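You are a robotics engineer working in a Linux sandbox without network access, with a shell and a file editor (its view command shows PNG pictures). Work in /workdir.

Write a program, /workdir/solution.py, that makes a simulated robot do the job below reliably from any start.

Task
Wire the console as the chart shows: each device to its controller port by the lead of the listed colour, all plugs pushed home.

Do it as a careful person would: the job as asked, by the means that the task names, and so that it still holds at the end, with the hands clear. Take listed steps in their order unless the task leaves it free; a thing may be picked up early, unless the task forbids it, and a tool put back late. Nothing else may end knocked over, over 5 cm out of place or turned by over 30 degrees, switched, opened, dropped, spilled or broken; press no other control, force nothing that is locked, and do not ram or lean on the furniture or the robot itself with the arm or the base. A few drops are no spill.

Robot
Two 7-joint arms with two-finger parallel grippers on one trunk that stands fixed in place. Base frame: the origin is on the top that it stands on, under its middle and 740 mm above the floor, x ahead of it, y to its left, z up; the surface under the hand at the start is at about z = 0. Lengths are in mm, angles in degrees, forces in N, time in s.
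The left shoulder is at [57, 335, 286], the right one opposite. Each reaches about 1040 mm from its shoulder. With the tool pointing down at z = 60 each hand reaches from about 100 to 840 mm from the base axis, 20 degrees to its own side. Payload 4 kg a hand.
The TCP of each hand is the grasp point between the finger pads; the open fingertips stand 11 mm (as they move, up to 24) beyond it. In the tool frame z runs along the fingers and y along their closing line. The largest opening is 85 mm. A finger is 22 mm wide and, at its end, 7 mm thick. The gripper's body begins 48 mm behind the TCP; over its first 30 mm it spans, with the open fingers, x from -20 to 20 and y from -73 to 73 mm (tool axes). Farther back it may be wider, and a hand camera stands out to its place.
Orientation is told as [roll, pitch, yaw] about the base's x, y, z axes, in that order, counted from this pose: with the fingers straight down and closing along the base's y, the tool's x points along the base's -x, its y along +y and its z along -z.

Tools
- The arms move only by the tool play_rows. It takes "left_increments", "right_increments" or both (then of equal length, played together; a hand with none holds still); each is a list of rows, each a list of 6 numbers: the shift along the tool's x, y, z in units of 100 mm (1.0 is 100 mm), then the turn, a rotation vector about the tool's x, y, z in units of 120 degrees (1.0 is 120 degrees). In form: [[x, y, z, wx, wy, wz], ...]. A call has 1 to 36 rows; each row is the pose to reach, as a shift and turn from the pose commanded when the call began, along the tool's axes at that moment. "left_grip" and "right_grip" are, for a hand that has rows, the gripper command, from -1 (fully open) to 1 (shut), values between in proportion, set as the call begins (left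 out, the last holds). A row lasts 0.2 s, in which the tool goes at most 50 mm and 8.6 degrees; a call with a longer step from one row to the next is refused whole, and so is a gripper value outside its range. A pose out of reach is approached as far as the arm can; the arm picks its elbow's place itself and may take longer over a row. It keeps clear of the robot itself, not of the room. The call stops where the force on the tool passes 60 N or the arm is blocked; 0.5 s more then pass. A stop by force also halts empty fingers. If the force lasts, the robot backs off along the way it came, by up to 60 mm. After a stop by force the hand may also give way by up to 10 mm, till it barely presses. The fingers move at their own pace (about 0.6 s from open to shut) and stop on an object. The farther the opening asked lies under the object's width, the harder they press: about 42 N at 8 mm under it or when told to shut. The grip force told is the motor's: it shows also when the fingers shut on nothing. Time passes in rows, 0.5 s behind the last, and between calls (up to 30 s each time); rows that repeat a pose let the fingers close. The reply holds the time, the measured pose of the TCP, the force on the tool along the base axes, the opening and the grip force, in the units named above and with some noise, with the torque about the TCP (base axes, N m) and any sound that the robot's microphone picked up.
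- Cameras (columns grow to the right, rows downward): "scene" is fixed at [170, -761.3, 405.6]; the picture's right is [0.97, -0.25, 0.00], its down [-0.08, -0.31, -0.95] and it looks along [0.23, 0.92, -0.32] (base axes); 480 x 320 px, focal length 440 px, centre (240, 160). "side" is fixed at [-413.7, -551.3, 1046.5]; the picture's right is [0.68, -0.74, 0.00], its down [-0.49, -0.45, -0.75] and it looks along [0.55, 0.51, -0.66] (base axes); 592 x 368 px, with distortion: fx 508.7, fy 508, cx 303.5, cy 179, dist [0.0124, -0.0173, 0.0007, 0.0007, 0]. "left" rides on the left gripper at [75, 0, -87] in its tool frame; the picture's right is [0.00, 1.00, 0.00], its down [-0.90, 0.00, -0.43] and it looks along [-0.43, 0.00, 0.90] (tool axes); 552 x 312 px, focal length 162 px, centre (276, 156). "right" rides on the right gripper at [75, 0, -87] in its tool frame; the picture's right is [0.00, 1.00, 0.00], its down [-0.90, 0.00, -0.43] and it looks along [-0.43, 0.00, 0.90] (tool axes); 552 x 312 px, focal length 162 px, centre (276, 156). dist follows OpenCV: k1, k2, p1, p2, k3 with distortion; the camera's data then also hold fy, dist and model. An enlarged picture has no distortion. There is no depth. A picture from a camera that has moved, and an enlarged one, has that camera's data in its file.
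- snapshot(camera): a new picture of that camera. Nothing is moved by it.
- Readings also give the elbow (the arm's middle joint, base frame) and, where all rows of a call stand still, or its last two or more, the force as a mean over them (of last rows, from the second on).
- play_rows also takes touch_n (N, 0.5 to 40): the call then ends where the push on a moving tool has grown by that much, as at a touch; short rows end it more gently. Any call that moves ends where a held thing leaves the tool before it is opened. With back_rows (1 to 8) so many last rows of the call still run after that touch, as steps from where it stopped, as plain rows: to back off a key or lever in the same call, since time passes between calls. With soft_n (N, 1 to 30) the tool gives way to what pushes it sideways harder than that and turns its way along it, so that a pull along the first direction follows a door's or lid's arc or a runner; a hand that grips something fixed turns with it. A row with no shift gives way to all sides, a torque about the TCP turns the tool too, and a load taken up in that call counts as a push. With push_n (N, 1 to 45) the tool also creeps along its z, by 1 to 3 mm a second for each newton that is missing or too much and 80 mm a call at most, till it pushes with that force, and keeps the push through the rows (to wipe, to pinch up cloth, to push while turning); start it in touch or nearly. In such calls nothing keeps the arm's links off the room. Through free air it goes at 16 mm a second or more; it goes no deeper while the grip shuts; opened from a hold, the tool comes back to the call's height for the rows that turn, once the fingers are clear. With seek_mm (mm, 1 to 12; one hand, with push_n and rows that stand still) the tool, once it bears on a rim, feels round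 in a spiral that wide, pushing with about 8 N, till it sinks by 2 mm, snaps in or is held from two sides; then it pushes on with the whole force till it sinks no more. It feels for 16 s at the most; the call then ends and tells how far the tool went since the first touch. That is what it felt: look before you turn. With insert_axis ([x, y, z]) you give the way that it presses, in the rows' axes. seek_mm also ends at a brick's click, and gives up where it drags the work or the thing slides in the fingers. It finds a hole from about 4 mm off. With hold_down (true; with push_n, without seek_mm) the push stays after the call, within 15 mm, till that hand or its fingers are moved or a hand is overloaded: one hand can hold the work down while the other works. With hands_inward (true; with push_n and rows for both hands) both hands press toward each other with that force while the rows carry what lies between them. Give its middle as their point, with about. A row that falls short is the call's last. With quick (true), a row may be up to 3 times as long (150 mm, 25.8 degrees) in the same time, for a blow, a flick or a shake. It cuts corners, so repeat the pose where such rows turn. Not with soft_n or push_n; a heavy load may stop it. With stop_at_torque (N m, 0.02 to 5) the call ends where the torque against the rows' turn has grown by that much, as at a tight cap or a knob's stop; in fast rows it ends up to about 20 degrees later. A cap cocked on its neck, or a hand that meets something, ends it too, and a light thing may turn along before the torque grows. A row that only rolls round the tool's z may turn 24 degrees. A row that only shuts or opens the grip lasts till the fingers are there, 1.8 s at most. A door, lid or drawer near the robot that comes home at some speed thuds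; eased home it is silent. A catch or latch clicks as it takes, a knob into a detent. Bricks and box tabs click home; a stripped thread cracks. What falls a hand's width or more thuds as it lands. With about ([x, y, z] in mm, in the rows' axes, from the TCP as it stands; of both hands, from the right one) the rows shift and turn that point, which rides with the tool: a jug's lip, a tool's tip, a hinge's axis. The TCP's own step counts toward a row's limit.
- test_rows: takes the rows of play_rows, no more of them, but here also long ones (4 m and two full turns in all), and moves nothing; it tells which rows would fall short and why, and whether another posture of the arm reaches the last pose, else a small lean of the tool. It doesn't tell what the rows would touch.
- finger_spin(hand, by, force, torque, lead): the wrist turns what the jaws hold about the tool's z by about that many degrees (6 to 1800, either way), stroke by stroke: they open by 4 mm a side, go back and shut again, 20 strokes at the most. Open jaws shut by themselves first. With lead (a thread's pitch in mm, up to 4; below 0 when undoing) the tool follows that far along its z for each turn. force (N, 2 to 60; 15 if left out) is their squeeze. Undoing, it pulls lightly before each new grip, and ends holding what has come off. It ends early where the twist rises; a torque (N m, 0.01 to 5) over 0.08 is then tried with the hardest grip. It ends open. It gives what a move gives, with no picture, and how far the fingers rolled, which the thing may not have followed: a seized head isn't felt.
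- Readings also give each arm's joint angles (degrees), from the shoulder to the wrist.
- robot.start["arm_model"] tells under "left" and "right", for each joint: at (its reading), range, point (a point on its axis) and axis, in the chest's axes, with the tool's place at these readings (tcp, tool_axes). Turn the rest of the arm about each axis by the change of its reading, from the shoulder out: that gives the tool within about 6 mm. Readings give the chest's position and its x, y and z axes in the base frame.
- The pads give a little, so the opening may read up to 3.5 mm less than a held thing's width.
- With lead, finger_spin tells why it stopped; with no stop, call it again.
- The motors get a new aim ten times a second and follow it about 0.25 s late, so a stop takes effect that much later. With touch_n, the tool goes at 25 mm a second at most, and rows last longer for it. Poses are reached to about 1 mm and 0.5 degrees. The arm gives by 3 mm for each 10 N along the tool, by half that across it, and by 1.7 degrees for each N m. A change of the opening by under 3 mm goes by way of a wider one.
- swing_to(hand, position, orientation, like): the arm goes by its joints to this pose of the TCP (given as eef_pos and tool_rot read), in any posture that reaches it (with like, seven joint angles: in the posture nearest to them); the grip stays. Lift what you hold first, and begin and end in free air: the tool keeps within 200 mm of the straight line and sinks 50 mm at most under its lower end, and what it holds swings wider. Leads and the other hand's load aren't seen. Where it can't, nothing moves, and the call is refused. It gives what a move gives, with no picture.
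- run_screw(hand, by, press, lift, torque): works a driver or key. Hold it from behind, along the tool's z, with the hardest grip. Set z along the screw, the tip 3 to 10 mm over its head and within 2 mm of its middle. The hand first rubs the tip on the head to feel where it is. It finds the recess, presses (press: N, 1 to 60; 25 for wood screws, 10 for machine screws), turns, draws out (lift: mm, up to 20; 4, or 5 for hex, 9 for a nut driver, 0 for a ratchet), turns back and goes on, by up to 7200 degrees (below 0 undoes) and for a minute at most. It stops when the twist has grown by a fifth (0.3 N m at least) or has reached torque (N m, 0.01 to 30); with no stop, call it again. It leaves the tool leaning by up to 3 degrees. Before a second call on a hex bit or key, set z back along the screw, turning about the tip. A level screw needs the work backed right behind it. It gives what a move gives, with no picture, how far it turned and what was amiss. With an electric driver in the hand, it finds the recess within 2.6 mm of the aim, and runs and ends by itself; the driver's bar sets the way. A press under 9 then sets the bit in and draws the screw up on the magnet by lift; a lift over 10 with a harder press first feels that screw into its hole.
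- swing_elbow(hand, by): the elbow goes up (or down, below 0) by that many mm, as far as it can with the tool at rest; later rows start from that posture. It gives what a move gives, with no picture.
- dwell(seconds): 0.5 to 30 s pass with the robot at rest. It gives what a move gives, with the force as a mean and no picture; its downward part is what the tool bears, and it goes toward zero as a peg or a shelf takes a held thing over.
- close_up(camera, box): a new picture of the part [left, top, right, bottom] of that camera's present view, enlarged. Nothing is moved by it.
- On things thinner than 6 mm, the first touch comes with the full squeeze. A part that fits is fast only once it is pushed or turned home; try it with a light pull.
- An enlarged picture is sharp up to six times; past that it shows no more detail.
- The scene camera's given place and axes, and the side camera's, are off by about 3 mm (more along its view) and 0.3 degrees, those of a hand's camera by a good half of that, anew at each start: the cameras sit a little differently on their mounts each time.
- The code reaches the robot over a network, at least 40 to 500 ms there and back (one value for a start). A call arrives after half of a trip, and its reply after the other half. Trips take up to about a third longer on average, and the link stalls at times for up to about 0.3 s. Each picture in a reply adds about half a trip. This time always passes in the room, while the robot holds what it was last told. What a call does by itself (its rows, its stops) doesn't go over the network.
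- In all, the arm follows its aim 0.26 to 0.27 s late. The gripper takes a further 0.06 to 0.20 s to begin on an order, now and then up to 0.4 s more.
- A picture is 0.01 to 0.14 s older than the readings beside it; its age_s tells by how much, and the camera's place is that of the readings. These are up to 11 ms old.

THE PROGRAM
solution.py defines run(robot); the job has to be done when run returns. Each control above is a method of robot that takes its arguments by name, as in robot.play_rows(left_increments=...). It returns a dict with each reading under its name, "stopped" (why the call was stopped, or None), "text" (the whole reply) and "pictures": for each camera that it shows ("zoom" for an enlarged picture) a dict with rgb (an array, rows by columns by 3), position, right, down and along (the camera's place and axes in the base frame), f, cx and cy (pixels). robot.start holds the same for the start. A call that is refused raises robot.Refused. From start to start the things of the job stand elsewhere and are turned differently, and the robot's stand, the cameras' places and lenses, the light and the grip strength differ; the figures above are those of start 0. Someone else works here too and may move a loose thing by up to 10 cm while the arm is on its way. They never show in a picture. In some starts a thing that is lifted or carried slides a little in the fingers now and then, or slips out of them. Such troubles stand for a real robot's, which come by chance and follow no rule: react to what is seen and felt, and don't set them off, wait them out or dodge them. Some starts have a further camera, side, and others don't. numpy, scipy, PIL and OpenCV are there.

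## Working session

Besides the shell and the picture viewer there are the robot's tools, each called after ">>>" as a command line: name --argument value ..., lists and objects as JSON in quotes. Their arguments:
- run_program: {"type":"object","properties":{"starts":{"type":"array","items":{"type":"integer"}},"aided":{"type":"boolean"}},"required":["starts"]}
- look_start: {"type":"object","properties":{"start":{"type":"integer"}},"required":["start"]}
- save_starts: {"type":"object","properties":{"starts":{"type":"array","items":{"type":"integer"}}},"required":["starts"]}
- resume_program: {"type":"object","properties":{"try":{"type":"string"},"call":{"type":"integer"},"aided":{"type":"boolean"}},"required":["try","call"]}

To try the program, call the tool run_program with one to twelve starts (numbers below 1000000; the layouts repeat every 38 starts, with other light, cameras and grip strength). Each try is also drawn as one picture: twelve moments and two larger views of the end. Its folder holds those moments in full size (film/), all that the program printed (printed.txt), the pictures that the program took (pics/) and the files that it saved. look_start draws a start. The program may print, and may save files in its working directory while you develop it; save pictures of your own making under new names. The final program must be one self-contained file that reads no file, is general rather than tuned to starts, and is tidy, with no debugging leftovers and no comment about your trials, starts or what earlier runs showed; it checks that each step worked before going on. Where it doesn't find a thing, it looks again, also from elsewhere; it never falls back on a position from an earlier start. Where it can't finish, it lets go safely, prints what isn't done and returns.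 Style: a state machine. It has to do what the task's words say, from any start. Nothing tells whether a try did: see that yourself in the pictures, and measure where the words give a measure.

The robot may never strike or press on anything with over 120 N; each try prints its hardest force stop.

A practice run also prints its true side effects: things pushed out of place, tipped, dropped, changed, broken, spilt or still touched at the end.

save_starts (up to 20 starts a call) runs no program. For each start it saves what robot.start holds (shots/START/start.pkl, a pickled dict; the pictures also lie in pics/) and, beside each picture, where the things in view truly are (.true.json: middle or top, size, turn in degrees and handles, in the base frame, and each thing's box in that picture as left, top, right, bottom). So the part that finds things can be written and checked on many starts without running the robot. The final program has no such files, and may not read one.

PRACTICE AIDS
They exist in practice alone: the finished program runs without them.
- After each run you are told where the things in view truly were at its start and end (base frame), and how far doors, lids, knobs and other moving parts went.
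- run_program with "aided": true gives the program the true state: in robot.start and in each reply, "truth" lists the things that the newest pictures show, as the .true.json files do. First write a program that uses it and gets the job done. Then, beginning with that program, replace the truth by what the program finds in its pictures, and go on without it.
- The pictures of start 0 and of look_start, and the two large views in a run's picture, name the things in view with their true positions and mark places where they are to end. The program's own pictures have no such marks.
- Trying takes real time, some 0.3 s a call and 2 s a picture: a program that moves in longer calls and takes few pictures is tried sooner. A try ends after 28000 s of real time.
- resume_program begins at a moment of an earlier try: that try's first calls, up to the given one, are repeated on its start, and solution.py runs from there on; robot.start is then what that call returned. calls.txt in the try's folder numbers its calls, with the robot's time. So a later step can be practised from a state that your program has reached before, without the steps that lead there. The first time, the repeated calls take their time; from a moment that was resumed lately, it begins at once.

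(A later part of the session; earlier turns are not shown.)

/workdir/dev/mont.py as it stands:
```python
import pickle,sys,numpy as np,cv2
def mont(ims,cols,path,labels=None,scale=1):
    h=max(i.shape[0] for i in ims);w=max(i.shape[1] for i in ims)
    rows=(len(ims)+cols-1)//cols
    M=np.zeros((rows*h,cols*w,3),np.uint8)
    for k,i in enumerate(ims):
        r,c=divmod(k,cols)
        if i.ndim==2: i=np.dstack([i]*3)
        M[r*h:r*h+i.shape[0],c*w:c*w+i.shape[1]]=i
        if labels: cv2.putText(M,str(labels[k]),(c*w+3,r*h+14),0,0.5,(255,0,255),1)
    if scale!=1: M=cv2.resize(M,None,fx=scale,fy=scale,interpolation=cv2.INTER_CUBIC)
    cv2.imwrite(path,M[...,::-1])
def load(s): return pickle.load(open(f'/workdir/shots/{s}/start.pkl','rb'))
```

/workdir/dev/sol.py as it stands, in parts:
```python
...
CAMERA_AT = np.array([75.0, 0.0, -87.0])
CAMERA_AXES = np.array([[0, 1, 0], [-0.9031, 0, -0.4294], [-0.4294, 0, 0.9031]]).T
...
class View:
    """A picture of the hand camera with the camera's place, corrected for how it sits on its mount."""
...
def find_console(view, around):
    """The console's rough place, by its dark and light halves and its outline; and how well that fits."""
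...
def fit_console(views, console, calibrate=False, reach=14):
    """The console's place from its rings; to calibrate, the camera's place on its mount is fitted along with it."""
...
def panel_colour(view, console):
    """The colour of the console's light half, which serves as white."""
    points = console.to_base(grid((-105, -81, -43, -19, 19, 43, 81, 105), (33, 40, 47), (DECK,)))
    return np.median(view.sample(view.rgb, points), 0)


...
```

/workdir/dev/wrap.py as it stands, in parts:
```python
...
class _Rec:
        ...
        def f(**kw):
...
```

```bash
cd /workdir; cat dev/src/g_plan.py; cat dev/wrap.py dev/build.sh dev/brief.sh dev/held_set.py dev/t_held.py dev/pp.py
```

```text
# ---------------------------------------------------------------- planning

PLUGGING_SLANTS = (35, 30, 42, 50)
CARRYING_SLANTS = (90, 70, 110, 50, 130, 35, 145)
BITE, STANDOFF, DROP, LIFT, HOVER, BACK = 5.3, 70.0, 18.0, 75.0, 95.0, 45.0
HANGING, LANDING = 420.0, 335.0
ANEW, HOPELESS = 300.0, 900.0


def grip_of(slant, flipped=False, back=0.0):
    """A plug in the tool frame, taken with the fingers at this angle to it and their tips just off the ground."""
    acute = np.radians(min(slant, 180 - slant))
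    if slant in PLUGGING_SLANTS and not flipped:
        corner = FACE - 4.4 - 2 * PAD_HALF * np.sin(acute)
    else:
        corner = (FACE + REAR) / 2 - np.sign(90.1 - slant) * min(BITE * (np.tan(acute) - 1 / np.tan(acute)) / 2, PAD_HALF)
    sine, cosine = np.sin(np.radians(slant)), np.cos(np.radians(slant))
    axis, up = np.array([sine, 0, cosine]), np.array([cosine, 0, -sine])
    middle = np.array([-PAD_HALF * np.sign(90.1 - slant), 0, FINGERTIP]) + BITE * up + (back - corner) * axis
    mirror = [-1 if flipped else 1, 1, 1]
    return Plug(middle * mirror, axis * mirror)


def girth(grip):
    """How thick the lead is where this grip has it: at the plug's body or behind that."""
    return 2 * RADIUS if (FINGERTIP * UP - grip.middle) @ grip.axis > REAR - PAD_HALF else 5.3


def taking_pose(plug, grip):
    """The hand's pose that holds a lying plug by this grip; also for many plugs at once."""
    axes = frame(-UP, plug.axis) @ frame(UP, grip.axis).T
    return plug.middle - axes @ grip.middle, axes


def seated_pose(socket, grip, side):
    """The hand's pose that has the held plug home in the socket, with the camera on the given side."""
    axes = frame(heading(side), -UP) @ frame(-UP, grip.axis).T
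    return socket - axes @ grip.at(FACE), axes


def standoff(position, axes, distance=STANDOFF):
    """Where the hand waits before it takes a plug, which it sees from there just beyond the fingertips."""
    if axes[2, 0] > 0.3:
        return position - distance * axes @ unit([0.15, 0, 1]) + DROP * UP
    return position - distance * axes @ unit([0.45, 0, 1])


def nearness(points, places):
    """The cost of being near places that have been tried before."""
    distances = np.linalg.norm(points[:, None, :2] - np.reshape(places, (-1, 3))[:, :2], axis=-1)
    return 250 * ramp(distances, 70, 20).sum(1)


@dataclass
class Step:
    """A way for the hand to work: its pose and opening, its grip, and the posture to begin from."""
    position: np.ndarray
    axes: np.ndarray
    width: float
    grip: Plug
    posture: np.ndarray
    cost: float

    @property
    def plug(self):
        return self.grip.to_base(self.position, self.axes)


def best_of(steps, count=12):
    return sorted(steps, key=lambda step: step.cost)[:count]


class Planner:
    """Chooses how to take, carry, lay down and plug in."""

    def __init__(self, room, table, hand):
        self.room, self.table, self.hand = room, table, hand
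        self.failed = []

    def steps(self, position, axes, width, grip, postures, cost):
        """The steps at a pose, one for each posture; none where the hand has failed before."""
        if not len(postures) or any(np.linalg.norm(position - step.position) < 7
                                    and angle_between(axes.T, step.axes.T).max() < 20 for step in self.failed):
            return []
        return [Step(position, axes, width, grip, q, cost + strain) for q, strain in zip(postures, self.hand.strain(postures))]

    def from_here(self, steps, weight=1.0):
        """The best of the steps, counting the way to them."""
        for step in steps:
            step.cost += weight * joint_travel(step.posture, self.hand.joints)
        return best_of(steps)

    def brush(self, position, axes, width):
        """The cost of the hand's brushing the cords of standing plugs."""
        return 3 * max(-hand_to_balls(position[None], axes[None], width, self.room.arches())[0], 0)

    def free_run(self, position, axes, width, way, clearance):
        """How far along a way, given as its end, the hand keeps this clearance."""
        path = position + np.outer(np.linspace(0, 1, 40), way)
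        free = hand_fits(self.room, path, axes, width) > clearance
        return path[max(np.argmin(np.r_[free, False]) - 1, 0)]

    # ---- taking

    def room_to_take(self, plug, grip):
        """The opening with which the hand fits around a lying plug, and the clearance it has then."""
        position, axes = taking_pose(plug, grip)
        above = position + DROP * UP
        path = np.vstack([position + np.outer([0, 0.5, 2], DROP * UP), np.linspace(above, standoff(position, axes), 4)])
        room = copy.copy(self.room)
        room.lying = [other for other in room.lying if np.linalg.norm(other.middle - plug.middle) > 9]
        widths = np.array([OPEN, AJAR]) - 2 * RADIUS + girth(grip)
        wide, narrow = (hand_fits(room, path, axes, width).min() for width in widths)
        return (widths[0], wide) if wide > min(3, narrow - 1) else (widths[1], narrow - 1)

    def takings(self, plug, grip, view=None):
        """The ways to take a lying plug by this grip."""
        position, axes = taking_pose(plug, grip)
        width, gap = self.room_to_take(plug, grip)
        if gap < 0:
            return []
        cost = 15 * max(4 - gap, 0) + self.brush(position, axes, width)
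        if view:
            tips = grid(np.arange(-PAD_HALF, 12, 4), np.outer((-1, 1), width / 2 + np.array([-3, 2, 7])).ravel(), (FINGERTIP,))
            feet = position + tips @ axes.T
            feet = feet[feet[:, 2] < feet[:, 2].min() + 5]
            feet[:, 2] = plug.middle[2] - 4.5
            cost += 1500 * clutter(view, self.room, feet).mean()
        for distance in (STANDOFF, 0.55 * STANDOFF):
            wait = standoff(position, axes, distance)
            q = self.hand.stances(wait, axes, [position - wait, position + LIFT * UP - wait])
            if len(q):
                return self.steps(position, axes, width, grip, q, cost + STANDOFF - distance)
        return []

    def direct(self, plugs, name, view, cord_way):
        """The best ways to take one of the plugs so that it can be plugged in."""
        steps = []
        for slant in PLUGGING_SLANTS:
            grip = grip_of(slant)
            takings = [step for plug in plugs for step in self.takings(plug, grip, view)]
            ends = self.pluggings(name, grip, cord_way) if takings else []
            postures, costs = np.array([end.posture for end in ends]), np.array([end.cost for end in ends])
            for step in takings if ends else ():
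                step.cost += (0.5 * joint_travel(step.posture, postures) + costs).min() + 5 * abs(slant - PLUGGING_SLANTS[0])
                steps.append(step)
            if min((step.cost for step in steps), default=np.inf) < 150:
                break
        return self.from_here(steps, 0.3)

    def aside(self, plugs, view):
        """The best ways to take one of the plugs, at need behind its body, only to lay it down elsewhere."""
        holds = [(slant, 0) for slant in CARRYING_SLANTS] + [(90, 26), (90, 40)]
        steps = []
        for plug, (slant, back), flipped in itertools.product(plugs, holds, (False, True)):
            for step in self.takings(plug, grip_of(slant, flipped, back), view):
                step.cost += 2 * abs(slant - 90) + 8 * back
                steps.append(step)
        return self.from_here(steps, 0.3)

    def trouble(self, plug):
        """What it would cost to take a plug that lay like this: ANEW if only to lay it down again."""
        for slant in (35, 50):
            steps = self.takings(plug, grip_of(slant))
            if steps:
                return min(best_of(steps)[0].cost + 5 * (slant - 35), ANEW - 50)
        return ANEW if any(self.takings(plug, grip_of(90, flipped)) for flipped in (False, True)) else HOPELESS

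    # ---- plugging in

    def room_to_plug(self, position, axes):
        path = position + np.vstack([np.outer([0, 15, 30, 50, HOVER], UP), np.outer([-20, -BACK], axes[:, 2])])
        return hand_fits(self.room, path, axes, AJAR + 2).min()

    def pluggings(self, name, grip, cord_way):
        """The ways to bring a held plug home; its cord leaves on the side away from the camera."""
        steps, socket, balls = [], self.room.socket(name), self.room.fixed_balls()
        for side in np.arange(0, 360, 15) + self.room.console.yaw:
            position, axes = seated_pose(socket, grip, side)
            gap = self.room_to_plug(position, axes)
            if gap > 1:
                q = self.hand.stances(position + HOVER * UP, axes, [-HOVER * UP, -HOVER * UP - BACK * axes[:, 2]])
                sight = segment_distance(balls[:, :3], socket, position + 22 * UP + axes @ CAMERA_AT) - balls[:, 3]
                cost = (15 * max(4 - gap, 0) + self.brush(position, axes, AJAR) + 10 * np.clip(8 - sight.min(), 0, 8)
                        + 0.004 * angle_between(-heading(side), cord_way) ** 2)
                steps += self.steps(position, axes, AJAR + 2, grip, q, cost)
        return steps

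    def passings(self, point, grip, goal):
        """Postures, best first, that have the held plug pin down with its cord hanging near the point."""
        poses = [seated_pose(point + 30 * heading(side), grip, side) for side in range(0, 360, 20)]
        q = np.vstack([self.hand.arm.postures(*pose) for pose in poses])
        if not len(q):
            return q
        order = np.argsort(np.hypot(joint_travel(q, self.hand.joints), joint_travel(q, goal)) + self.hand.strain(q))
        return q[order[self.hand.gap(q)[order] > 20]][:6]

    # ---- laying down

    def spots(self, colour, least):
        """Points of the table with this much room around them, and the room that each has."""
        points = self.room.console.to_base(grid(np.arange(-460, 421, 20), np.arange(-320, 321, 20), (RADIUS,)))
        free = np.minimum(self.table.room_at(points, colour), self.room.to_furniture(points + 70 * UP) - 45)
        keep = (free > least) & ~self.room.on_console(points, least)
        return points[keep], free[keep]

    def landing(self, colour, names, avoid):
        """Which socket the first plug of a lead goes to, and how the other one is to land on the way there."""
        points, free = self.spots(colour, 10)
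        retake, choices = grip_of(PLUGGING_SLANTS[0]), []
        for name in names:
            away = (points - self.room.socket(name)) * [1, 1, 0]
            plugs, reach = Plug(points, unit(away)), np.linalg.norm(away, axis=1)
            costs = 5 * np.maximum(75 - free, 0) + 1.5 * np.abs(reach - 0.63 * CORD) + nearness(points, avoid)
            costs[(reach > 0.74 * CORD) | (reach < 0.35 * CORD)] += HOPELESS
            costs[self.hand.arm.slack(plugs.at(TIP) + HANGING * UP, TOOL_DOWN) < 10] += HOPELESS
            order = np.argsort(costs)[:80]
            pose = taking_pose(plugs[order], retake)
            awkward = (self.hand.arm.slack(*pose) < 30) | (hand_fits(self.room, *pose, OPEN) < 3)
            for k in order[np.argsort(costs[order] + ANEW / 2 * awkward)[:8]]:
                short = Plug(plugs[k].at(-30), plugs[k].axis)
                troubles = [self.trouble(plug) for plug in (plugs[k].turned(-30), short, plugs[k].turned(30))]
                choices.append((costs[k] + np.mean(troubles), name, plugs[k]))
        if not choices:
            raise Setback("there is no room on the table for the lead")
        return min(choices, key=lambda choice: choice[0])[1:]

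    def layings(self, colour, grip, anchor, origin, avoid):
        """The best ways to lay the held plug on bare table so that it can be taken at a slant.

        A cord that is drawn far turns the plug to point away from where the cord comes from.
        """
        points, free = self.spots(colour, 18)
        azimuths = np.arange(0, 360, 20)
        plugs = Plug(points.repeat(len(azimuths), 0), np.tile(heading(azimuths), (len(points), 1)))
        source, slack = (origin.at(-0.45 * CORD), 0.45 * CORD) if anchor is None else (anchor, 0.55 * CORD)
        drawn = (plugs.middle - source) * [1, 1, 0]
        pull = ramp(np.linalg.norm(drawn, axis=1) - slack, 0, 60)
        costs = (6 * np.maximum(45 - free.repeat(len(azimuths)), 0) + 0.5 * angle_between(plugs.axis, origin.axis)
                 + 0.4 * np.linalg.norm(plugs.middle - origin.middle, axis=1) + nearness(plugs.middle, avoid)
                 + 6 * pull * np.maximum(angle_between(plugs.axis, drawn) - 10, 0))
        if anchor is not None:
            stretch = np.linalg.norm((plugs.at(TAIL - 35) - anchor)[:, :2], axis=1)
            costs += np.where(stretch < 0.75 * CORD, 4 * np.maximum(stretch - 0.58 * CORD, 0), np.inf)
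        retake = grip_of(PLUGGING_SLANTS[0])
        for later, least in ((retake, 35), (grip, 15)):
            costs[self.hand.arm.slack(*taking_pose(plugs, later)) < least] = np.inf
        steps, places = [], 0
        for batch in np.array_split(np.argsort(costs)[:np.isfinite(costs).sum()], 30):
            for k in batch[hand_fits(self.room, *taking_pose(plugs[batch], retake), OPEN + 16) > 5] if len(batch) else ():
                ways = self.takings(plugs[k], grip)
                trouble = max(self.trouble(plugs[k].turned(angle)) for angle in (-12, 12)) if ways else HOPELESS
                for step in ways if trouble < ANEW else ():
                    step.cost += costs[k] + trouble
                    steps.append(step)
                places += trouble < ANEW
                if places > 12:
                    return self.from_here(steps, 0.5)
        return self.from_here(steps, 0.5)


# ======== DEV RECORDER
import pickle as _pk, time as _tm, traceback as _tb
class _Rec:
    def __init__(s, robot):
        s.r = robot; s.start = robot.start; s.Refused = robot.Refused; s.log = [('start', {}, s._slim(robot.start), 0)]; s.n = 0; s.film = []
        s.cam = 'side' if 'side' in s.start['pictures'] else 'scene'; p = s.start['pictures'][s.cam]
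        l = (grid((130, 520), (-250, 330), (0, 260)) - p['position']) @ np.column_stack([p[k] for k in ('right', 'down', 'along')]); px = [p['cx'], p['cy']] + p['f'] * l[:, :2] / l[:, 2:]
        sz = p['rgb'].shape[1::-1]; s.box = np.clip([px.min(0), px.max(0)], 0, sz).ravel().tolist()
    def _slim(s, o):
        o = dict(o); o['pictures'] = {k: {**v, 'rgb': cv2.imencode('.png', v['rgb'])[1]} for k, v in o.get('pictures', {}).items()}; return o
    def __getattr__(s, name):
        def f(**kw):
            t = _tm.time(); s.n += 1
            try: o = getattr(s.r, name)(**kw)
            except s.r.Refused as e:
                print(f'   [{s.n}] {name} REFUSED', e); s.log.append((name, kw, {'refused': str(e)}, 0)); raise
            s.log.append((name, kw, s._slim(o), _tm.time() - t))
            if 'left_eef_pos' in o:
                h = 'right' if kw.get('hand') == 'right' or 'right_increments' in kw else 'left'
                ex = [l[:150] for l in o['text'].split('\n') if not l.startswith(('time_s', 'left_', 'right_', 'chest', 'left joints', 'right joints'))]
                print(f'   [{s.n}] t={o["time_s"]} ({_tm.time()-t:.0f}) {name[:5]} {h[0]}', o[h + '_eef_pos'], 'F', o[h + '_force'], 'w', o[h + '_grip_width'], 'q', np.round(o[h + '_joint angles']).astype(int).tolist(), *ex)
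                if name == 'swing_to' and h == 'left' and o['left_grip_width'] < 15:
                    z = s.r.close_up(camera=s.cam, box=s.box); s.film.append((s.n, cv2.imencode('.jpg', z['pictures']['zoom']['rgb'])[1])); s.log[-1][2]['film_truth'] = z.get('truth')
            else: print(f'   [{s.n}] {name}')
            return o
        return f
_run = run
def run(robot):
    r = _Rec(robot); t = _tm.time()
    try: _run(r)
    except Exception: print(_tb.format_exc())
    _pk.dump(r.log, open('log.pkl', 'wb'))
    _pk.dump(r.film, open('film.pkl', 'wb'))
    print(' ' * 4000 + 'real %.0f s' % (_tm.time() - t))
#!/bin/bash
# build.sh [wrap.py]: with arguments, a dev build (keeps the lines marked '# dev'); without, the final program
cd /workdir/dev
cat src/*.py > sol.py
if [ $# = 0 ]; then grep -v '# dev$' sol.py > ../solution.py; else cp sol.py ../solution.py; fi
for f in "$@"; do cat $f >> ../solution.py; done
python3 -m py_compile ../solution.py; rm -rf ../__pycache__
#!/bin/bash
# brief.sh RUN starts... : one compact line per event
r=$1; shift
for s in "$@"; do echo "== $s"; awk '/^   \[/{match($0,/\[[0-9]+\]/); n=substr($0,RSTART+1,RLENGTH-2); next} /^ *$/{next} /^ *real|^The chart/{next} {print n": "$0}' /workdir/runs/${r}_start$s/printed.txt | sed -E 's/ +/ /g; s/\. / /g; s/\.\]/]/g; s/\[ /[/g; s/ \]/]/g; s/Setback in /!! /; s/The (.*) plug is home in/HOME/; s/Taking /T /; s/, 6.0,/,/g; s/\.0,//g; s/ True 13.0//; s/ cost / c/g; s/^([0-9]+:) (rings|near [01]|ring \[).*/\1/' | awk '{if ($2 ~ /^(T|!!)/) printf "\n%s",$0; else {$1=""; printf " |%s",$0}} END{print ""}' | cut -c1-${W:-330} | uniq -f1 -c | sed -E 's/^ +1 //; s/^ +//' ; done
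# collects the in-hand pictures of run 012 from its pics folders
import re,glob,pickle,sys,json
from lib import *
def pic(d,k):
    f=[x for x in glob.glob(f'{d}/pics/{k:03d}_*.png')][0]; p=json.load(open(f[:-4]+'.json')); p['rgb']=cv2.imread(f)[...,::-1].copy(); return p
def tool(p):
    ax=Rotation.from_matrix(np.column_stack([p[n] for n in('right','down','along')])@CAMERA_AXES.T).as_matrix(); return np.array(p['position'])-ax@CAMERA_AT,ax
out=[]
for d in sorted(glob.glob('/workdir/runs/012_start*')):
    r=d.split('/')[-1]; T=open(d+'/printed.txt').read().split('\n'); k=0; K=[]; mount=None; shots=0
    for i,l in enumerate(T):
        m=re.match(r'   \[(\d+)\]',l)
        if m:
            k+=1; n=int(m[1])
            if 'close_up' in l or 'snapshot' in l:
                K.append(k); shots+=1
                if shots==2 and mount is not None and direct: out.append(dict(run=r,n=n,col=col,slant=slant,back=0,pic=pic(d,k),mount=mount,kind='lift',res='',take=take))
            w=re.search(r' w ([\d.]+)',l)
            if 'swing l' in l and float(w[1])<15: k+=1
        if l.startswith('The chart says'):
            V=[View(pic(d,j),np.zeros(6),np.full(3,200.)) for j in K]
            c,_=find_console(V[0],(330,90)); c,_=fit_console(V[:1],c); c,mount=fit_console([V[j] for j in(-6,-5,-2,-1)],c,True); direct=False; print(r,mount)
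        m=re.match(r'Taking (\w+) .* slant (\d+)',l)
        if m: col,slant,back,shots,direct,take=m[1],int(m[2]),0,0,'True' in l,n
        if l.startswith('Unplugging'): slant,back,take=35,4,n
        if l.startswith('   gauge '):
            dep=next((x for x in T[i:] if x.startswith('   depth')),'')
            out.append(dict(run=r,n=n,col=col,slant=slant,back=back,pic=pic(d,k),mount=mount,kind='hover',res=dep.strip(),old=l.strip(),take=take))
for o in out: o['pose']=tool(o['pic'])
pickle.dump(out,open('/workdir/dev/held012.pkl','wb')); print(len(out))
from lib import *
import sys
H=pickle.load(open('/workdir/dev/held012.pkl','rb'))
def pts(view,p):
    side=unit(np.cross(p.axis,p.middle-view.position)); A=np.stack([p.axis,np.cross(p.axis,side),side])
    s,r,a=EDGES.T[:3]; return p.middle+(heading(a)[:,[2,0,1]]*r[:,None]+np.outer(s,[1,0,0]))@A
def show(v,p,Z=2,dots=True):
    im=cv2.resize(u8(255*(v.rgb/255)**0.7),None,fx=Z,fy=Z,interpolation=cv2.INTER_CUBIC)
    P=v.project(pts(v,p))
    for q in P if dots else (): cv2.circle(im,tuple(np.int32((q*Z+(Z-1)/2)*16)),16,(255,0,255),-1,16,4)
    x=int(P[:,0].mean()); return im[Z*20:Z*300,Z*(x-45):Z*(x+45)]
def fit(o):
    v=View(o['pic'],o['mount'],np.full(3,200.)); g=grip_of(o['slant'],back=o['back'])
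    p,s=fit_held(v,g.to_base(*o['pose']),o['pose'][1][:,1]); t=p.to_tool(*o['pose'])
    return v,p,s,t.at(TIP)-g.at(TIP),np.degrees(np.arctan2(t.axis[0],t.axis[2]))-o['slant']
if __name__=='__main__':
    I=[];N=[]
    for o in H:
        v,p,s,d,a=fit(o)
        if (abs(a)>5 or s<0.56):
            print(o['run'][9:],o['n'],o['kind'],o['col'],o['slant'],round(s,2),d,round(a),o['res']); I.append(show(v,p)); N.append(f"{o['run'][9:]}:{o['n']} {a:.0f} {s:.2f}")
    mont(I,11,'/workdir/view/a.png',N)
# pp.py RUN_START:lo-hi ... pictures from the pics folder (by its own numbers)
import sys,glob,cv2
from mont import mont
I=[];N=[];cols=4;W=480
for a in sys.argv[1:]:
    if a.startswith('cols='): cols=int(a[5:]); continue
    if a.startswith('w='): W=int(a[2:]); continue
    r,ns=a.split(':')
    for n in ns.split(','):
        lo,hi=map(int,n.split('-')) if '-' in n else (int(n),int(n))
        for f in sorted(glob.glob('/workdir/runs/'+r.replace('_','_start')+'/pics/*.png')):
            k=int(f.split('/')[-1].split('_')[0])
            if lo<=k<=hi:
                i=cv2.imread(f)[...,::-1]; I.append(cv2.resize(i,(W,int(W*i.shape[0]/i.shape[1])),interpolation=cv2.INTER_AREA)); N.append(f'{r[4:]}:{k}')
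mont(I,cols,'/workdir/view/a.png',N)
```

```bash
cd /workdir; dev/brief.sh 012 6 13 22; cat dev/lib.py; ls runs/012_start0/pics | head -30; cat runs/012_start0/pics/$(ls runs/012_start0/pics | grep json | sed -n 8p)
```

```text
== 6
| console 0.77 4 0.5 | found [(-266 56 -8), (-261 90 -9)]
27: T white at [-266 56] slant 35 c156 | | landing OUT 3 [260 -220] -48 | side 120 c26 | | gauge 0.62 [1.5 -0.8 -0.4] -1 | | depth 17.7 [0.2 0.3] 4.1 True | HOME OUT 3. | found [(262 -268 -59)]
59: T white at [262 -268] slant 35 c152 | | side 180 c93 | | gauge 0.52 [0.9 0.7 2.8] -2 | | depth 16.1 [-0.5 -0.8] 5.6 True | HOME READY LAMP. | console 0.78 4 0.4 | found [(-258 15 7), (-254 -19 7)]
89: T red at [-254 -19] slant 35 c138 | | landing BUZZER [200 -200] -72 | skipped [291 385 420] there is no free way for the arm | side -165 c164 | | gauge 0.67 [-0.3 0.5 1.2] -2 | | depth 16.9 [-0.3 0.1] 8.7 True | HOME BUZZER. | Unplugging the lead, as a test. | side 180 c167 | landing BUZZER [260 -160] -56 | side 180 c138 | |
138: T red at [264 -124] slant 42 c152 | | side 150 c73 | | gauge 0.76 [1.7 -0.3 2.9] -2 | | depth 16.6 [-0.8 0.3] 5.8 True | HOME OUT 1. | console 0.74 5 0.3 | found [(-282 -99 1), (-280 -134 1)]
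163: T yellow at [-282 -99] slant 35 c159 | | landing GUARD SWITCH [-320 40] -180 | side -15 c89 | | gauge 0.65 [-1.3 -0.5 2] -3 | | depth 19.1 [0.9 -0] 4.2 True | HOME GUARD SWITCH. | found [(-340 59 168)]
187: T yellow at [-340 59] slant 35 c151 | | side 120 c35 | | gauge 0.72 [-1.5 -0.2 1] 0 | ring {} | swept False | depth 16.9 [-3.5 0.1] 2.7 True | HOME IN 4. | console 0.7 4 0.6 | found [(-239 248 0), (-240 213 -1)]
219: T blue at [-240 213] slant 35 c301 | | landing CUBE SENSOR [-260 40] -180 | side -15 c95 | | gauge 0.77 [0.4 -0.7 0.9] 2 | ring {} | swept False | depth 17.4 [-1.9 0.6] 5.2 True | HOME CUBE SENSOR. | found [(-307 55 160)]
247: T blue at [-307 55] slant 42 c199 | | side 135 c34 | | gauge 0.75 [0.5 0.1 -0.9] 2 | | depth 16.0 [-3.4 0.3] 4.5 True | HOME IN 1. | console 0.69 4 0.6 | found [(-218 153 -5), (-222 119 -5)]
277: T green at [-222 119] slant 35 c176 | | landing START BUTTON [-320 -100] -144 | skipped [190 438 420] there is no free way for the arm | side 90 c90 | | gauge 0.75 [3.2 -1.5 0] 6 | side 105 c120 | | depth 17.1 [-2.7 -0.2] 3.6 True | HOME START BUTTON. | found [(-321 -93 -142)]
310: T green at [-321 -93] slant 35 c221 |
== 13
| console 0.73 6 1.3 | found [(-264 -35 2), (-266 -0 4)]
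26: T white at [-264 -35] slant 35 c129 | | landing READY LAMP [220 -180] -54 | side -165 c51 | | gauge 0.61 [1.4 0.1 1.1] -3 | | depth 18.4 [0.9 0.1] 5.2 True | HOME READY LAMP. | found [(267 -152 -68)]
62: T white at [267 -152] slant 35 c171 | | side -180 c97 | | gauge 0.58 [0.5 -0.4 -0.4] -3 | | depth 17.2 [1.9 -0.1] 5.5 True | HOME OUT 3. | console 0.74 6 1.4 | found [(-288 -122 1), (-289 -87 2)]
88: T red at [-288 -122] slant 35 c130 | | landing BUZZER [200 -200] -72 | side -165 c128 | | gauge 0.7 [1.3 0.3 1.3] -1 | | depth 15.4 [-0.1 0.8] 4.1 True | HOME BUZZER. | Unplugging the lead, as a test. | side -180 c161 | landing OUT 1 [-160 -240] -132 | side 135 c64 | | gauge 0.76 [-1.3 -0.9 -0.3] -3 | | depth 19.0 [3.1 -0.6]
159: T red at [-147 -231] slant 35 c218 | | side -165 c82 | | gauge 0.7 [0.4 -0.3 -0.2] -3 | | depth 16.9 [-0.4 0.3] 4.5 True | HOME BUZZER. | console 0.7 6 1.5 | found [(-253 -187 2), (-252 -222 1)]
187: T yellow at [-253 -187] slant 35 c303 | | landing IN 4 [-100 -280] -108 | side 120 c49 | | gauge 0.74 [0.8 -0.8 1.9] -3 | | depth 19.3 [0.8 0] 6.0 True | HOME IN 4. | found [(-51 -245 -118)]
211: T yellow at [-51 -245] slant 42 c190 | | side -180 c31 | | gauge 0.76 [-0.5 -0 0.5] -2 | | depth 17.4 [-1.5 0.3] 5.7 True | HOME GUARD SWITCH. | console 0.65 5 1.3 | found [(-307 169 41), (-283 145 36)]
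240: T blue at [-307 169] slant 35 c379 | | landing IN 1 [-320 -180] -143 | side 30 c22 | | gauge 0.74 [-0.4 0.5 1.5] -3 | | depth 19.2 [1.7 0.1] 6.0 True | HOME IN 1. | found [(-304 -178 -153)]
273: T blue at [-304 -178] slant 35 c239 | | side -165 c89 | | gauge 0.71 [-1.1 -0.1 -0.8] -3 | ring {} | swept False | depth 14.1 [-0.9 0.4] 2.3 True | HOME CUBE SENSOR. | console 0.64 6 1.3 | found [(-284 37 11), (-290 70 16)]
307: T green at [-284 37] slant 30 c314 | | landing IN 2 [-320 -140] -156 | side 0 c56 | | gauge 0.77 [-0.6 1 1.4] -2 | | depth 18.2 [0.9 -0] 4.8 True | HOME IN 2. | found [(-322 -158 -136)]
342: T green at [-322 -158] slant 42 c141 | | side -180 c31 | | gauge 0.77 [-0.6 0.1 -0.9] -1 | | depth 14.4 [-0.6 0.3] 5.7 True | HOME START BUTTON. | console 0.63 6 1.3
== 22
| console 0.74 2 0.5 | found [(-277 88 -9), (-253 115 -6)]
24: T white at [-277 88] slant 35 c148 | | landing READY LAMP [220 -180] -54 | side 90 c66 | | gauge 0.65 [1.6 1.8 -0.4] 8 | side -90 c138 | | depth 15.1 [-1.3 3.5] 5.5 True | HOME READY LAMP. | found [(213 -171 -66)]
52: T white at [213 -171] slant 50 c257 | | side 105 c188 | | gauge 0.65 [-1.4 1.4 0.2] -3 | ring {} | swept False | depth 8.9 [3.2 0] 3.8 False | gauge 0.65 [-2.8 -0.5 1.2] -11 | side 120 c31 | | swept False | depth 14.4 [1 -0.4] 3.0 True | HOME OUT 3. | console 0.74 1 0.2 | found [(-240 33 -62), (-259 18 -60)]
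2 101: !! 'approach': the hand has no room at the red plug. | found [(-240 33 -62), (-259 18 -61)]
105: !! 'approach': the hand has no room at the red plug. | found [(-240 33 -62), (-259 18 -60)]
107: !! 'approach': the hand has no room at the red plug. | found [(-262 -47 -20), (-284 -72 -39)]
110: T yellow at [-262 -47] slant 35 c473 | | landing IN 4 [160 -200] -41 | side 120 c32 | | gauge 0.75 [-2.6 0.9 0.9] -4 | | depth 14.9 [0.5 -1] 3.7 True | HOME IN 4. | found [(107 -194 -33)]
138: T yellow at [107 -194] slant 110 c86 False 13.0 | | laying True [140 -140] 96 | found [(142 -142 61)]
152: T yellow at [142 -142] slant 70 c65 False 13.0 | | laying True [240 -160] -4 | found [(239 -160 11)]
167: T yellow at [239 -160] slant 50 c439 | | side -45 c209 | | gauge 0.67 [-1.2 -0.2 2] -2 | ring {} | swept False | depth 13.7 [-3.4 0.3] 3.5 True | HOME GUARD SWITCH. | console 0.7 2 0.6 | found [(-178 278 1)]
198: T blue at [-178 278] slant 35 c419 | | landing CUBE SENSOR [220 -140] -39 | side 90 c128 | | gauge 0.7 [4.7 1.7 -4.4] 15 | side -75 c232 | | depth 9.6 [0.9 1.5] 1.0 False | gauge 0.67 [1.5 -1.6 -2.1] -2 | | swept False | depth 11.6 [1.1 -0.2] 2.1 True | HOME CUBE SENSOR. | found [(216 -38 6)]
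244: T blue at [216 -38] slant 90 c51 False 13.0 | | laying True [340 40] -4 | found [(296 33 15)]
258: T blue at [296 33] slant 50 c183 | | side 120 c67 | | gauge 0.78 [-1.5 1 1.3] -3 | | depth 14.7 [1.1 -0.4] 7.7 True | HOME IN 1. | console 0.7 1 0.4 | found [(-230 178 -14), (-238 144 -14)]
283: T green at [-238 144] slant 35 c192 | | landing START BUTTON [-260 260] 122 | side -15 c110 | | gauge 0.7 [0.9 1.4 -1.8] 1 | | depth 14.5 [-0.5 0.9] 3.4 True | HOME START BUTTON. | found [(-267 285 112)]
307: T green at [-267 285] slant 50 c464 | | side 90 c130 | | gauge 0.63 [5.2 -1 -3.1] 12
321: !! 'gauge': there is no free way for the arm. | laying True [-220 200] -4 | found [(-223 204 14)]
331: T green at [-223 204] slant 35 c194 |
import pickle,sys,glob,time,json
import numpy as np, cv2
from sol import *
from mont import mont, load
np.set_printoptions(precision=2,suppress=True,linewidth=200)
def readlog(run):
    L=pickle.load(open(glob.glob(f'/workdir/runs/{run}')[0]+'/log.pkl','rb'))
    for n,kw,o,t in L:
        for p in o.get('pictures',{}).values(): p['rgb']=cv2.imdecode(p['rgb'],-1)
    return L
def views(L,mount=np.zeros(6),white=np.full(3,200.)):
    out=[]
    for i,(n,kw,o,t) in enumerate(L):
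        if n in('close_up','snapshot'):
            v=View(o['pictures']['zoom' if n=='close_up' else 'left'],mount,white); v.n=i; v.truth=o.get('truth',[]); v.reply=o; out.append(v)
    return out
def truth(L,word):
    for n,kw,o,t in L:
        for x in o.get('truth',[]):
            if word in x['name']: return x
def u8(a): return np.clip(a,0,255).astype(np.uint8)
GATHER=[f'009_start{s}' for s in (1,3,4,6,7,9,11,13,15,18)]
def prep(r):
    L=readlog(r); V=views(L)
    c,s=find_console(V[0],[330,90]); c,_=fit_console(V[:1],c)
    c,m=fit_console(V[2:5],c,True)
    w=panel_colour(V[2],c)
    for v in V: v.remount(m); v.white=w
    return L,V,c,m
def cached():
    import os
    if not os.path.exists('/tmp/g.pkl'): pickle.dump([prep(r) for r in GATHER],open('/tmp/g.pkl','wb'))
    return pickle.load(open('/tmp/g.pkl','rb'))
def mkroom(c,ch):
    room=Room(); room.console=c; room.chart=ch; room.wall=Place(*ch.to_base([0,228,0])[:2],ch.yaw)
    room.posts+=[(np.array([57,335,0.]),np.array([57,335,286.]),50)]
    return room
def draw(im,v,p,col=(255,0,255)):
    a,b,c=v.project(p.at(np.array([TAIL,FACE,TIP])))
    cv2.line(im,tuple(np.int32(a*16)),tuple(np.int32(b*16)),col,1,16,4); cv2.circle(im,tuple(np.int32(c*16)),32,col,1,16,4)
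def true_plugs(T,col):
    P=[np.array(t['centre']) for t in T if t['name']==col+' plug']
    K=[t for t in T if t['name']==col+' lead']
    out=[]
    for p in P:
        k=np.array(K[0]['corners']) if K else np.array([p+[1,0,0]]); k=k[np.argmin(np.linalg.norm(k-p,axis=1))]; a=p-k; a[2]=0; out.append(Plug(p,unit(a)))
    return out
000_left.json
000_left.png
000_right.json
000_right.png
000_scene.json
000_scene.png
000_side.json
000_side.png
006_zoom.json
006_zoom.png
009_zoom.json
009_zoom.png
010_zoom.json
010_zoom.png
012_zoom.json
012_zoom.png
015_zoom.json
015_zoom.png
016_zoom.json
016_zoom.png
017_zoom.json
017_zoom.png
020_zoom.json
020_zoom.png
022_zoom.json
022_zoom.png
025_zoom.json
025_zoom.png
026_zoom.json
026_zoom.png
{"position": [172.8, -162.5, 268.9], "right": [-0.3051, -0.8467, -0.436], "down": [-0.9479, 0.314, 0.0535], "along": [0.0916, 0.4296, -0.8984], "f": 347.0, "cx": 249.8, "cy": 301.0, "age_s": 0.118}
```

```bash
cd /workdir/dev; cat > held_set.py <<'EOF'
# collects the in-hand pictures of a run from its pics folders
import re,glob,pickle,sys,json
from lib import *
def pic(f):
    p=json.load(open(f[:-4]+'.json')); p['rgb']=cv2.imread(f)[...,::-1].copy(); return p
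def tool(p):
    ax=Rotation.from_matrix(np.column_stack([p[n] for n in('right','down','along')])@CAMERA_AXES.T).as_matrix(); return np.array(p['position'])-ax@CAMERA_AT,ax
out=[]
for d in sorted(glob.glob('/workdir/runs/012_start*')):
    r=d.split('/')[-1]; T=open(d+'/printed.txt').read().split('\n'); K=[]; mount=None; shots=0
    fixed=[np.array(json.load(open(f))['position']) for f in glob.glob(d+'/pics/000_s*.json')]
    F=[f for f in sorted(glob.glob(d+'/pics/*.png'),key=lambda f:int(f.split('/')[-1].split('_')[0])) if '/000_' not in f and min(np.linalg.norm(np.array(json.load(open(f[:-4]+'.json'))['position'])-x) for x in fixed)>1]
    print(r,len(F),sum('close_up' in l or 'snapshot' in l for l in T))
    for i,l in enumerate(T):
        m=re.match(r'   \[(\d+)\]',l)
        if m:
            n=int(m[1])
            if 'close_up' in l or 'snapshot' in l:
                if len(K)>=len(F): break
                k=F[len(K)]; K.append(k); shots+=1
                if shots==2 and mount is not None and direct: out.append(dict(run=r,n=n,col=col,slant=slant,back=0,pic=pic(k),mount=mount,kind='lift',res='',take=take,file=k))
        if l.startswith('The chart says'):
            V=[View(pic(j),np.zeros(6),np.full(3,200.)) for j in K]
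            c,_=find_console(V[0],(330,90)); c,_=fit_console(V[:1],c); c,mount=fit_console([V[j] for j in(-6,-5,-2,-1)],c,True); direct=False; white=panel_colour(V[-5],c); print(r,mount)
        m=re.match(r'Taking (\w+) .* slant (\d+)',l)
        if m: col,slant,back,shots,direct,take=m[1],int(m[2]),0,0,'True' in l,n
        if l.startswith('Unplugging'): slant,back,take=35,4,n
        if l.startswith('   gauge '):
            dep=next((x for x in T[i:] if x.startswith('   depth')),'')
            out.append(dict(run=r,n=n,col=col,slant=slant,back=back,pic=pic(k),mount=mount,kind='hover',res=dep.strip(),old=l.strip(),take=take,file=k))
        if l.startswith('   ring ') :
            dep=next((x for x in T[i:] if x.startswith('   depth')),'')
            out.append(dict(run=r,n=n,col=col,slant=slant,back=back,pic=pic(k),mount=mount,kind='aim',res=dep.strip(),old=l.strip(),take=take,file=k))
        for o in out:
            if 'white' not in o: o['white']=white
for o in out: o['pose']=tool(o['pic'])
pickle.dump(out,open('/workdir/dev/held012.pkl','wb')); print(len(out))
EOF
python3 held_set.py 2>&1 | tail -20; sed -i "s/    for o in H:/    for o in H:\n        if o['kind']=='aim': continue/" t_held.py; time python3 t_held.py
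```

```text
012_start0 92 92
012_start0 [-1.6   0.9  -0.06  0.17 -0.09  0.43]
012_start1 83 83
012_start1 [ 2.77 -0.11  1.52 -0.01 -0.08 -0.03]
012_start13 85 85
012_start13 [ 0.21 -0.18 -1.6  -0.28  0.15 -0.27]
012_start2 87 87
012_start2 [-1.42  1.57 -3.86  0.1  -0.31  0.29]
012_start22 89 89
012_start22 [-0.5  -2.45  0.5  -0.12  0.1  -0.38]
012_start4 65 65
012_start4 [ 1.85 -0.06  0.15 -0.11  0.16 -0.23]
012_start5 85 85
012_start5 [ 1.56  0.73  1.23 -0.07 -0.06  0.07]
012_start6 82 82
012_start6 [-0.38  1.24  0.21  0.06  0.2   0.08]
229
0 31 lift white 35 0.52 [-0.23  0.04 -1.04] -2 
1 59 lift white 50 0.51 [-1.07  0.92  2.  ] -6 
1 63 hover white 50 0.52 [-0.85 -0.1   2.88] -2 depth 18.1 [-1.1  0.9] 4.5 True
1 123 hover red 35 0.57 [-22.29   0.2    3.6 ] -38 depth 23.9 [ 8.1 -0.2] 4.9 False
13 32 lift white 35 0.52 [ 1.39  1.04 -0.18] -2 
13 68 lift white 35 0.5 [ 0.07  0.07 -0.99] -3 
2 56 lift white 35 0.4 [-2.59  0.2  -3.16] -3 
2 61 hover white 35 0.5 [-4.89 -0.59 -0.27] -3 depth 15.4 [ 2.6 -1.9] 2.8 True
2 88 hover red 35 0.77 [ 1.64  0.14 -1.46] 9 depth 9.8 [-2.1 -0.3] 5.9 False
2 125 hover red 35 0.68 [ 4.18 -0.4  -2.01] 13 depth 7.6 [0.5 0.7] 4.7 False
2 257 hover blue 50 0.65 [  4.33   0.05 -13.07] 27 depth 14.9 [-0.9 -1.5] 3.8 True
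2 312 lift blue 35 0.55 [0.22 0.72 1.08] -2 
22 30 lift white 35 0.48 [ 0.6   0.46 -2.93] -3 
22 37 hover white 35 0.65 [ 1.69  0.67 -0.38] 8 depth 15.1 [-1.3  3.5] 5.5 True
22 58 lift white 50 0.47 [-3.76  0.46  0.2 ] -16 
22 81 hover white 50 0.64 [-3.82  0.4   1.29] -14 depth 14.4 [ 1.  -0.4] 3.0 True
22 116 lift yellow 35 0.55 [-0.92 -0.13 -0.16] -2 
22 178 hover yellow 50 0.67 [-3.23  0.6   1.03] -5 depth 13.7 [-3.4  0.3] 3.5 True
22 204 lift blue 35 0.55 [-0.58  0.53 -1.77] -2 
22 213 hover blue 35 0.68 [ 2.26  0.67 -2.01] 9 depth 9.6 [0.9 1.5] 1.0 False
22 227 hover blue 35 0.77 [ 1.69  0.48 -1.88] 7 depth 11.6 [ 1.1 -0.2] 2.1 True
4 32 lift white 35 0.45 [ 0.38  0.44 -1.34] -2 
4 57 lift white 35 0.49 [ 1.01  0.5  -1.01] -1 
4 133 lift red 35 0.22 [4.28 1.97 7.79] -10 
4 140 lift yellow 50 0.59 [-1.74  0.09  2.26] -6 
4 166 hover yellow 50 0.6 [-12.51   0.32   4.73] -28 depth 45.9 [-4.8 -4.9] 0.4 False
4 181 hover yellow 50 0.39 [-20.9    0.57   7.58] -41 depth 65.2 [ 5.9 -8.3] 5.4 False
5 31 lift white 35 0.56 [ 1.58 -0.05  0.94] -1 
5 63 lift white 42 0.53 [-1.68  0.6  -0.62] -2 
5 162 hover red 42 0.69 [  4.6   -0.06 -11.85] 28 depth 16.2 [-1.2  0.5] 4.4 True
6 33 lift white 35 0.49 [ 0.7  -0.26 -0.66] -2 
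6 65 lift white 35 0.47 [1.13 0.72 0.37] -4 
6 70 hover white 35 0.52 [0.24 0.29 2.66] -2 depth 16.1 [-0.5 -0.8] 5.6 True
6 298 hover green 35 0.75 [ 1.76 -0.28 -0.52] 6 depth 17.1 [-2.7 -0.2] 3.6 True
real	0m24.297s
user	0m39.619s
sys	0m3.201s
```

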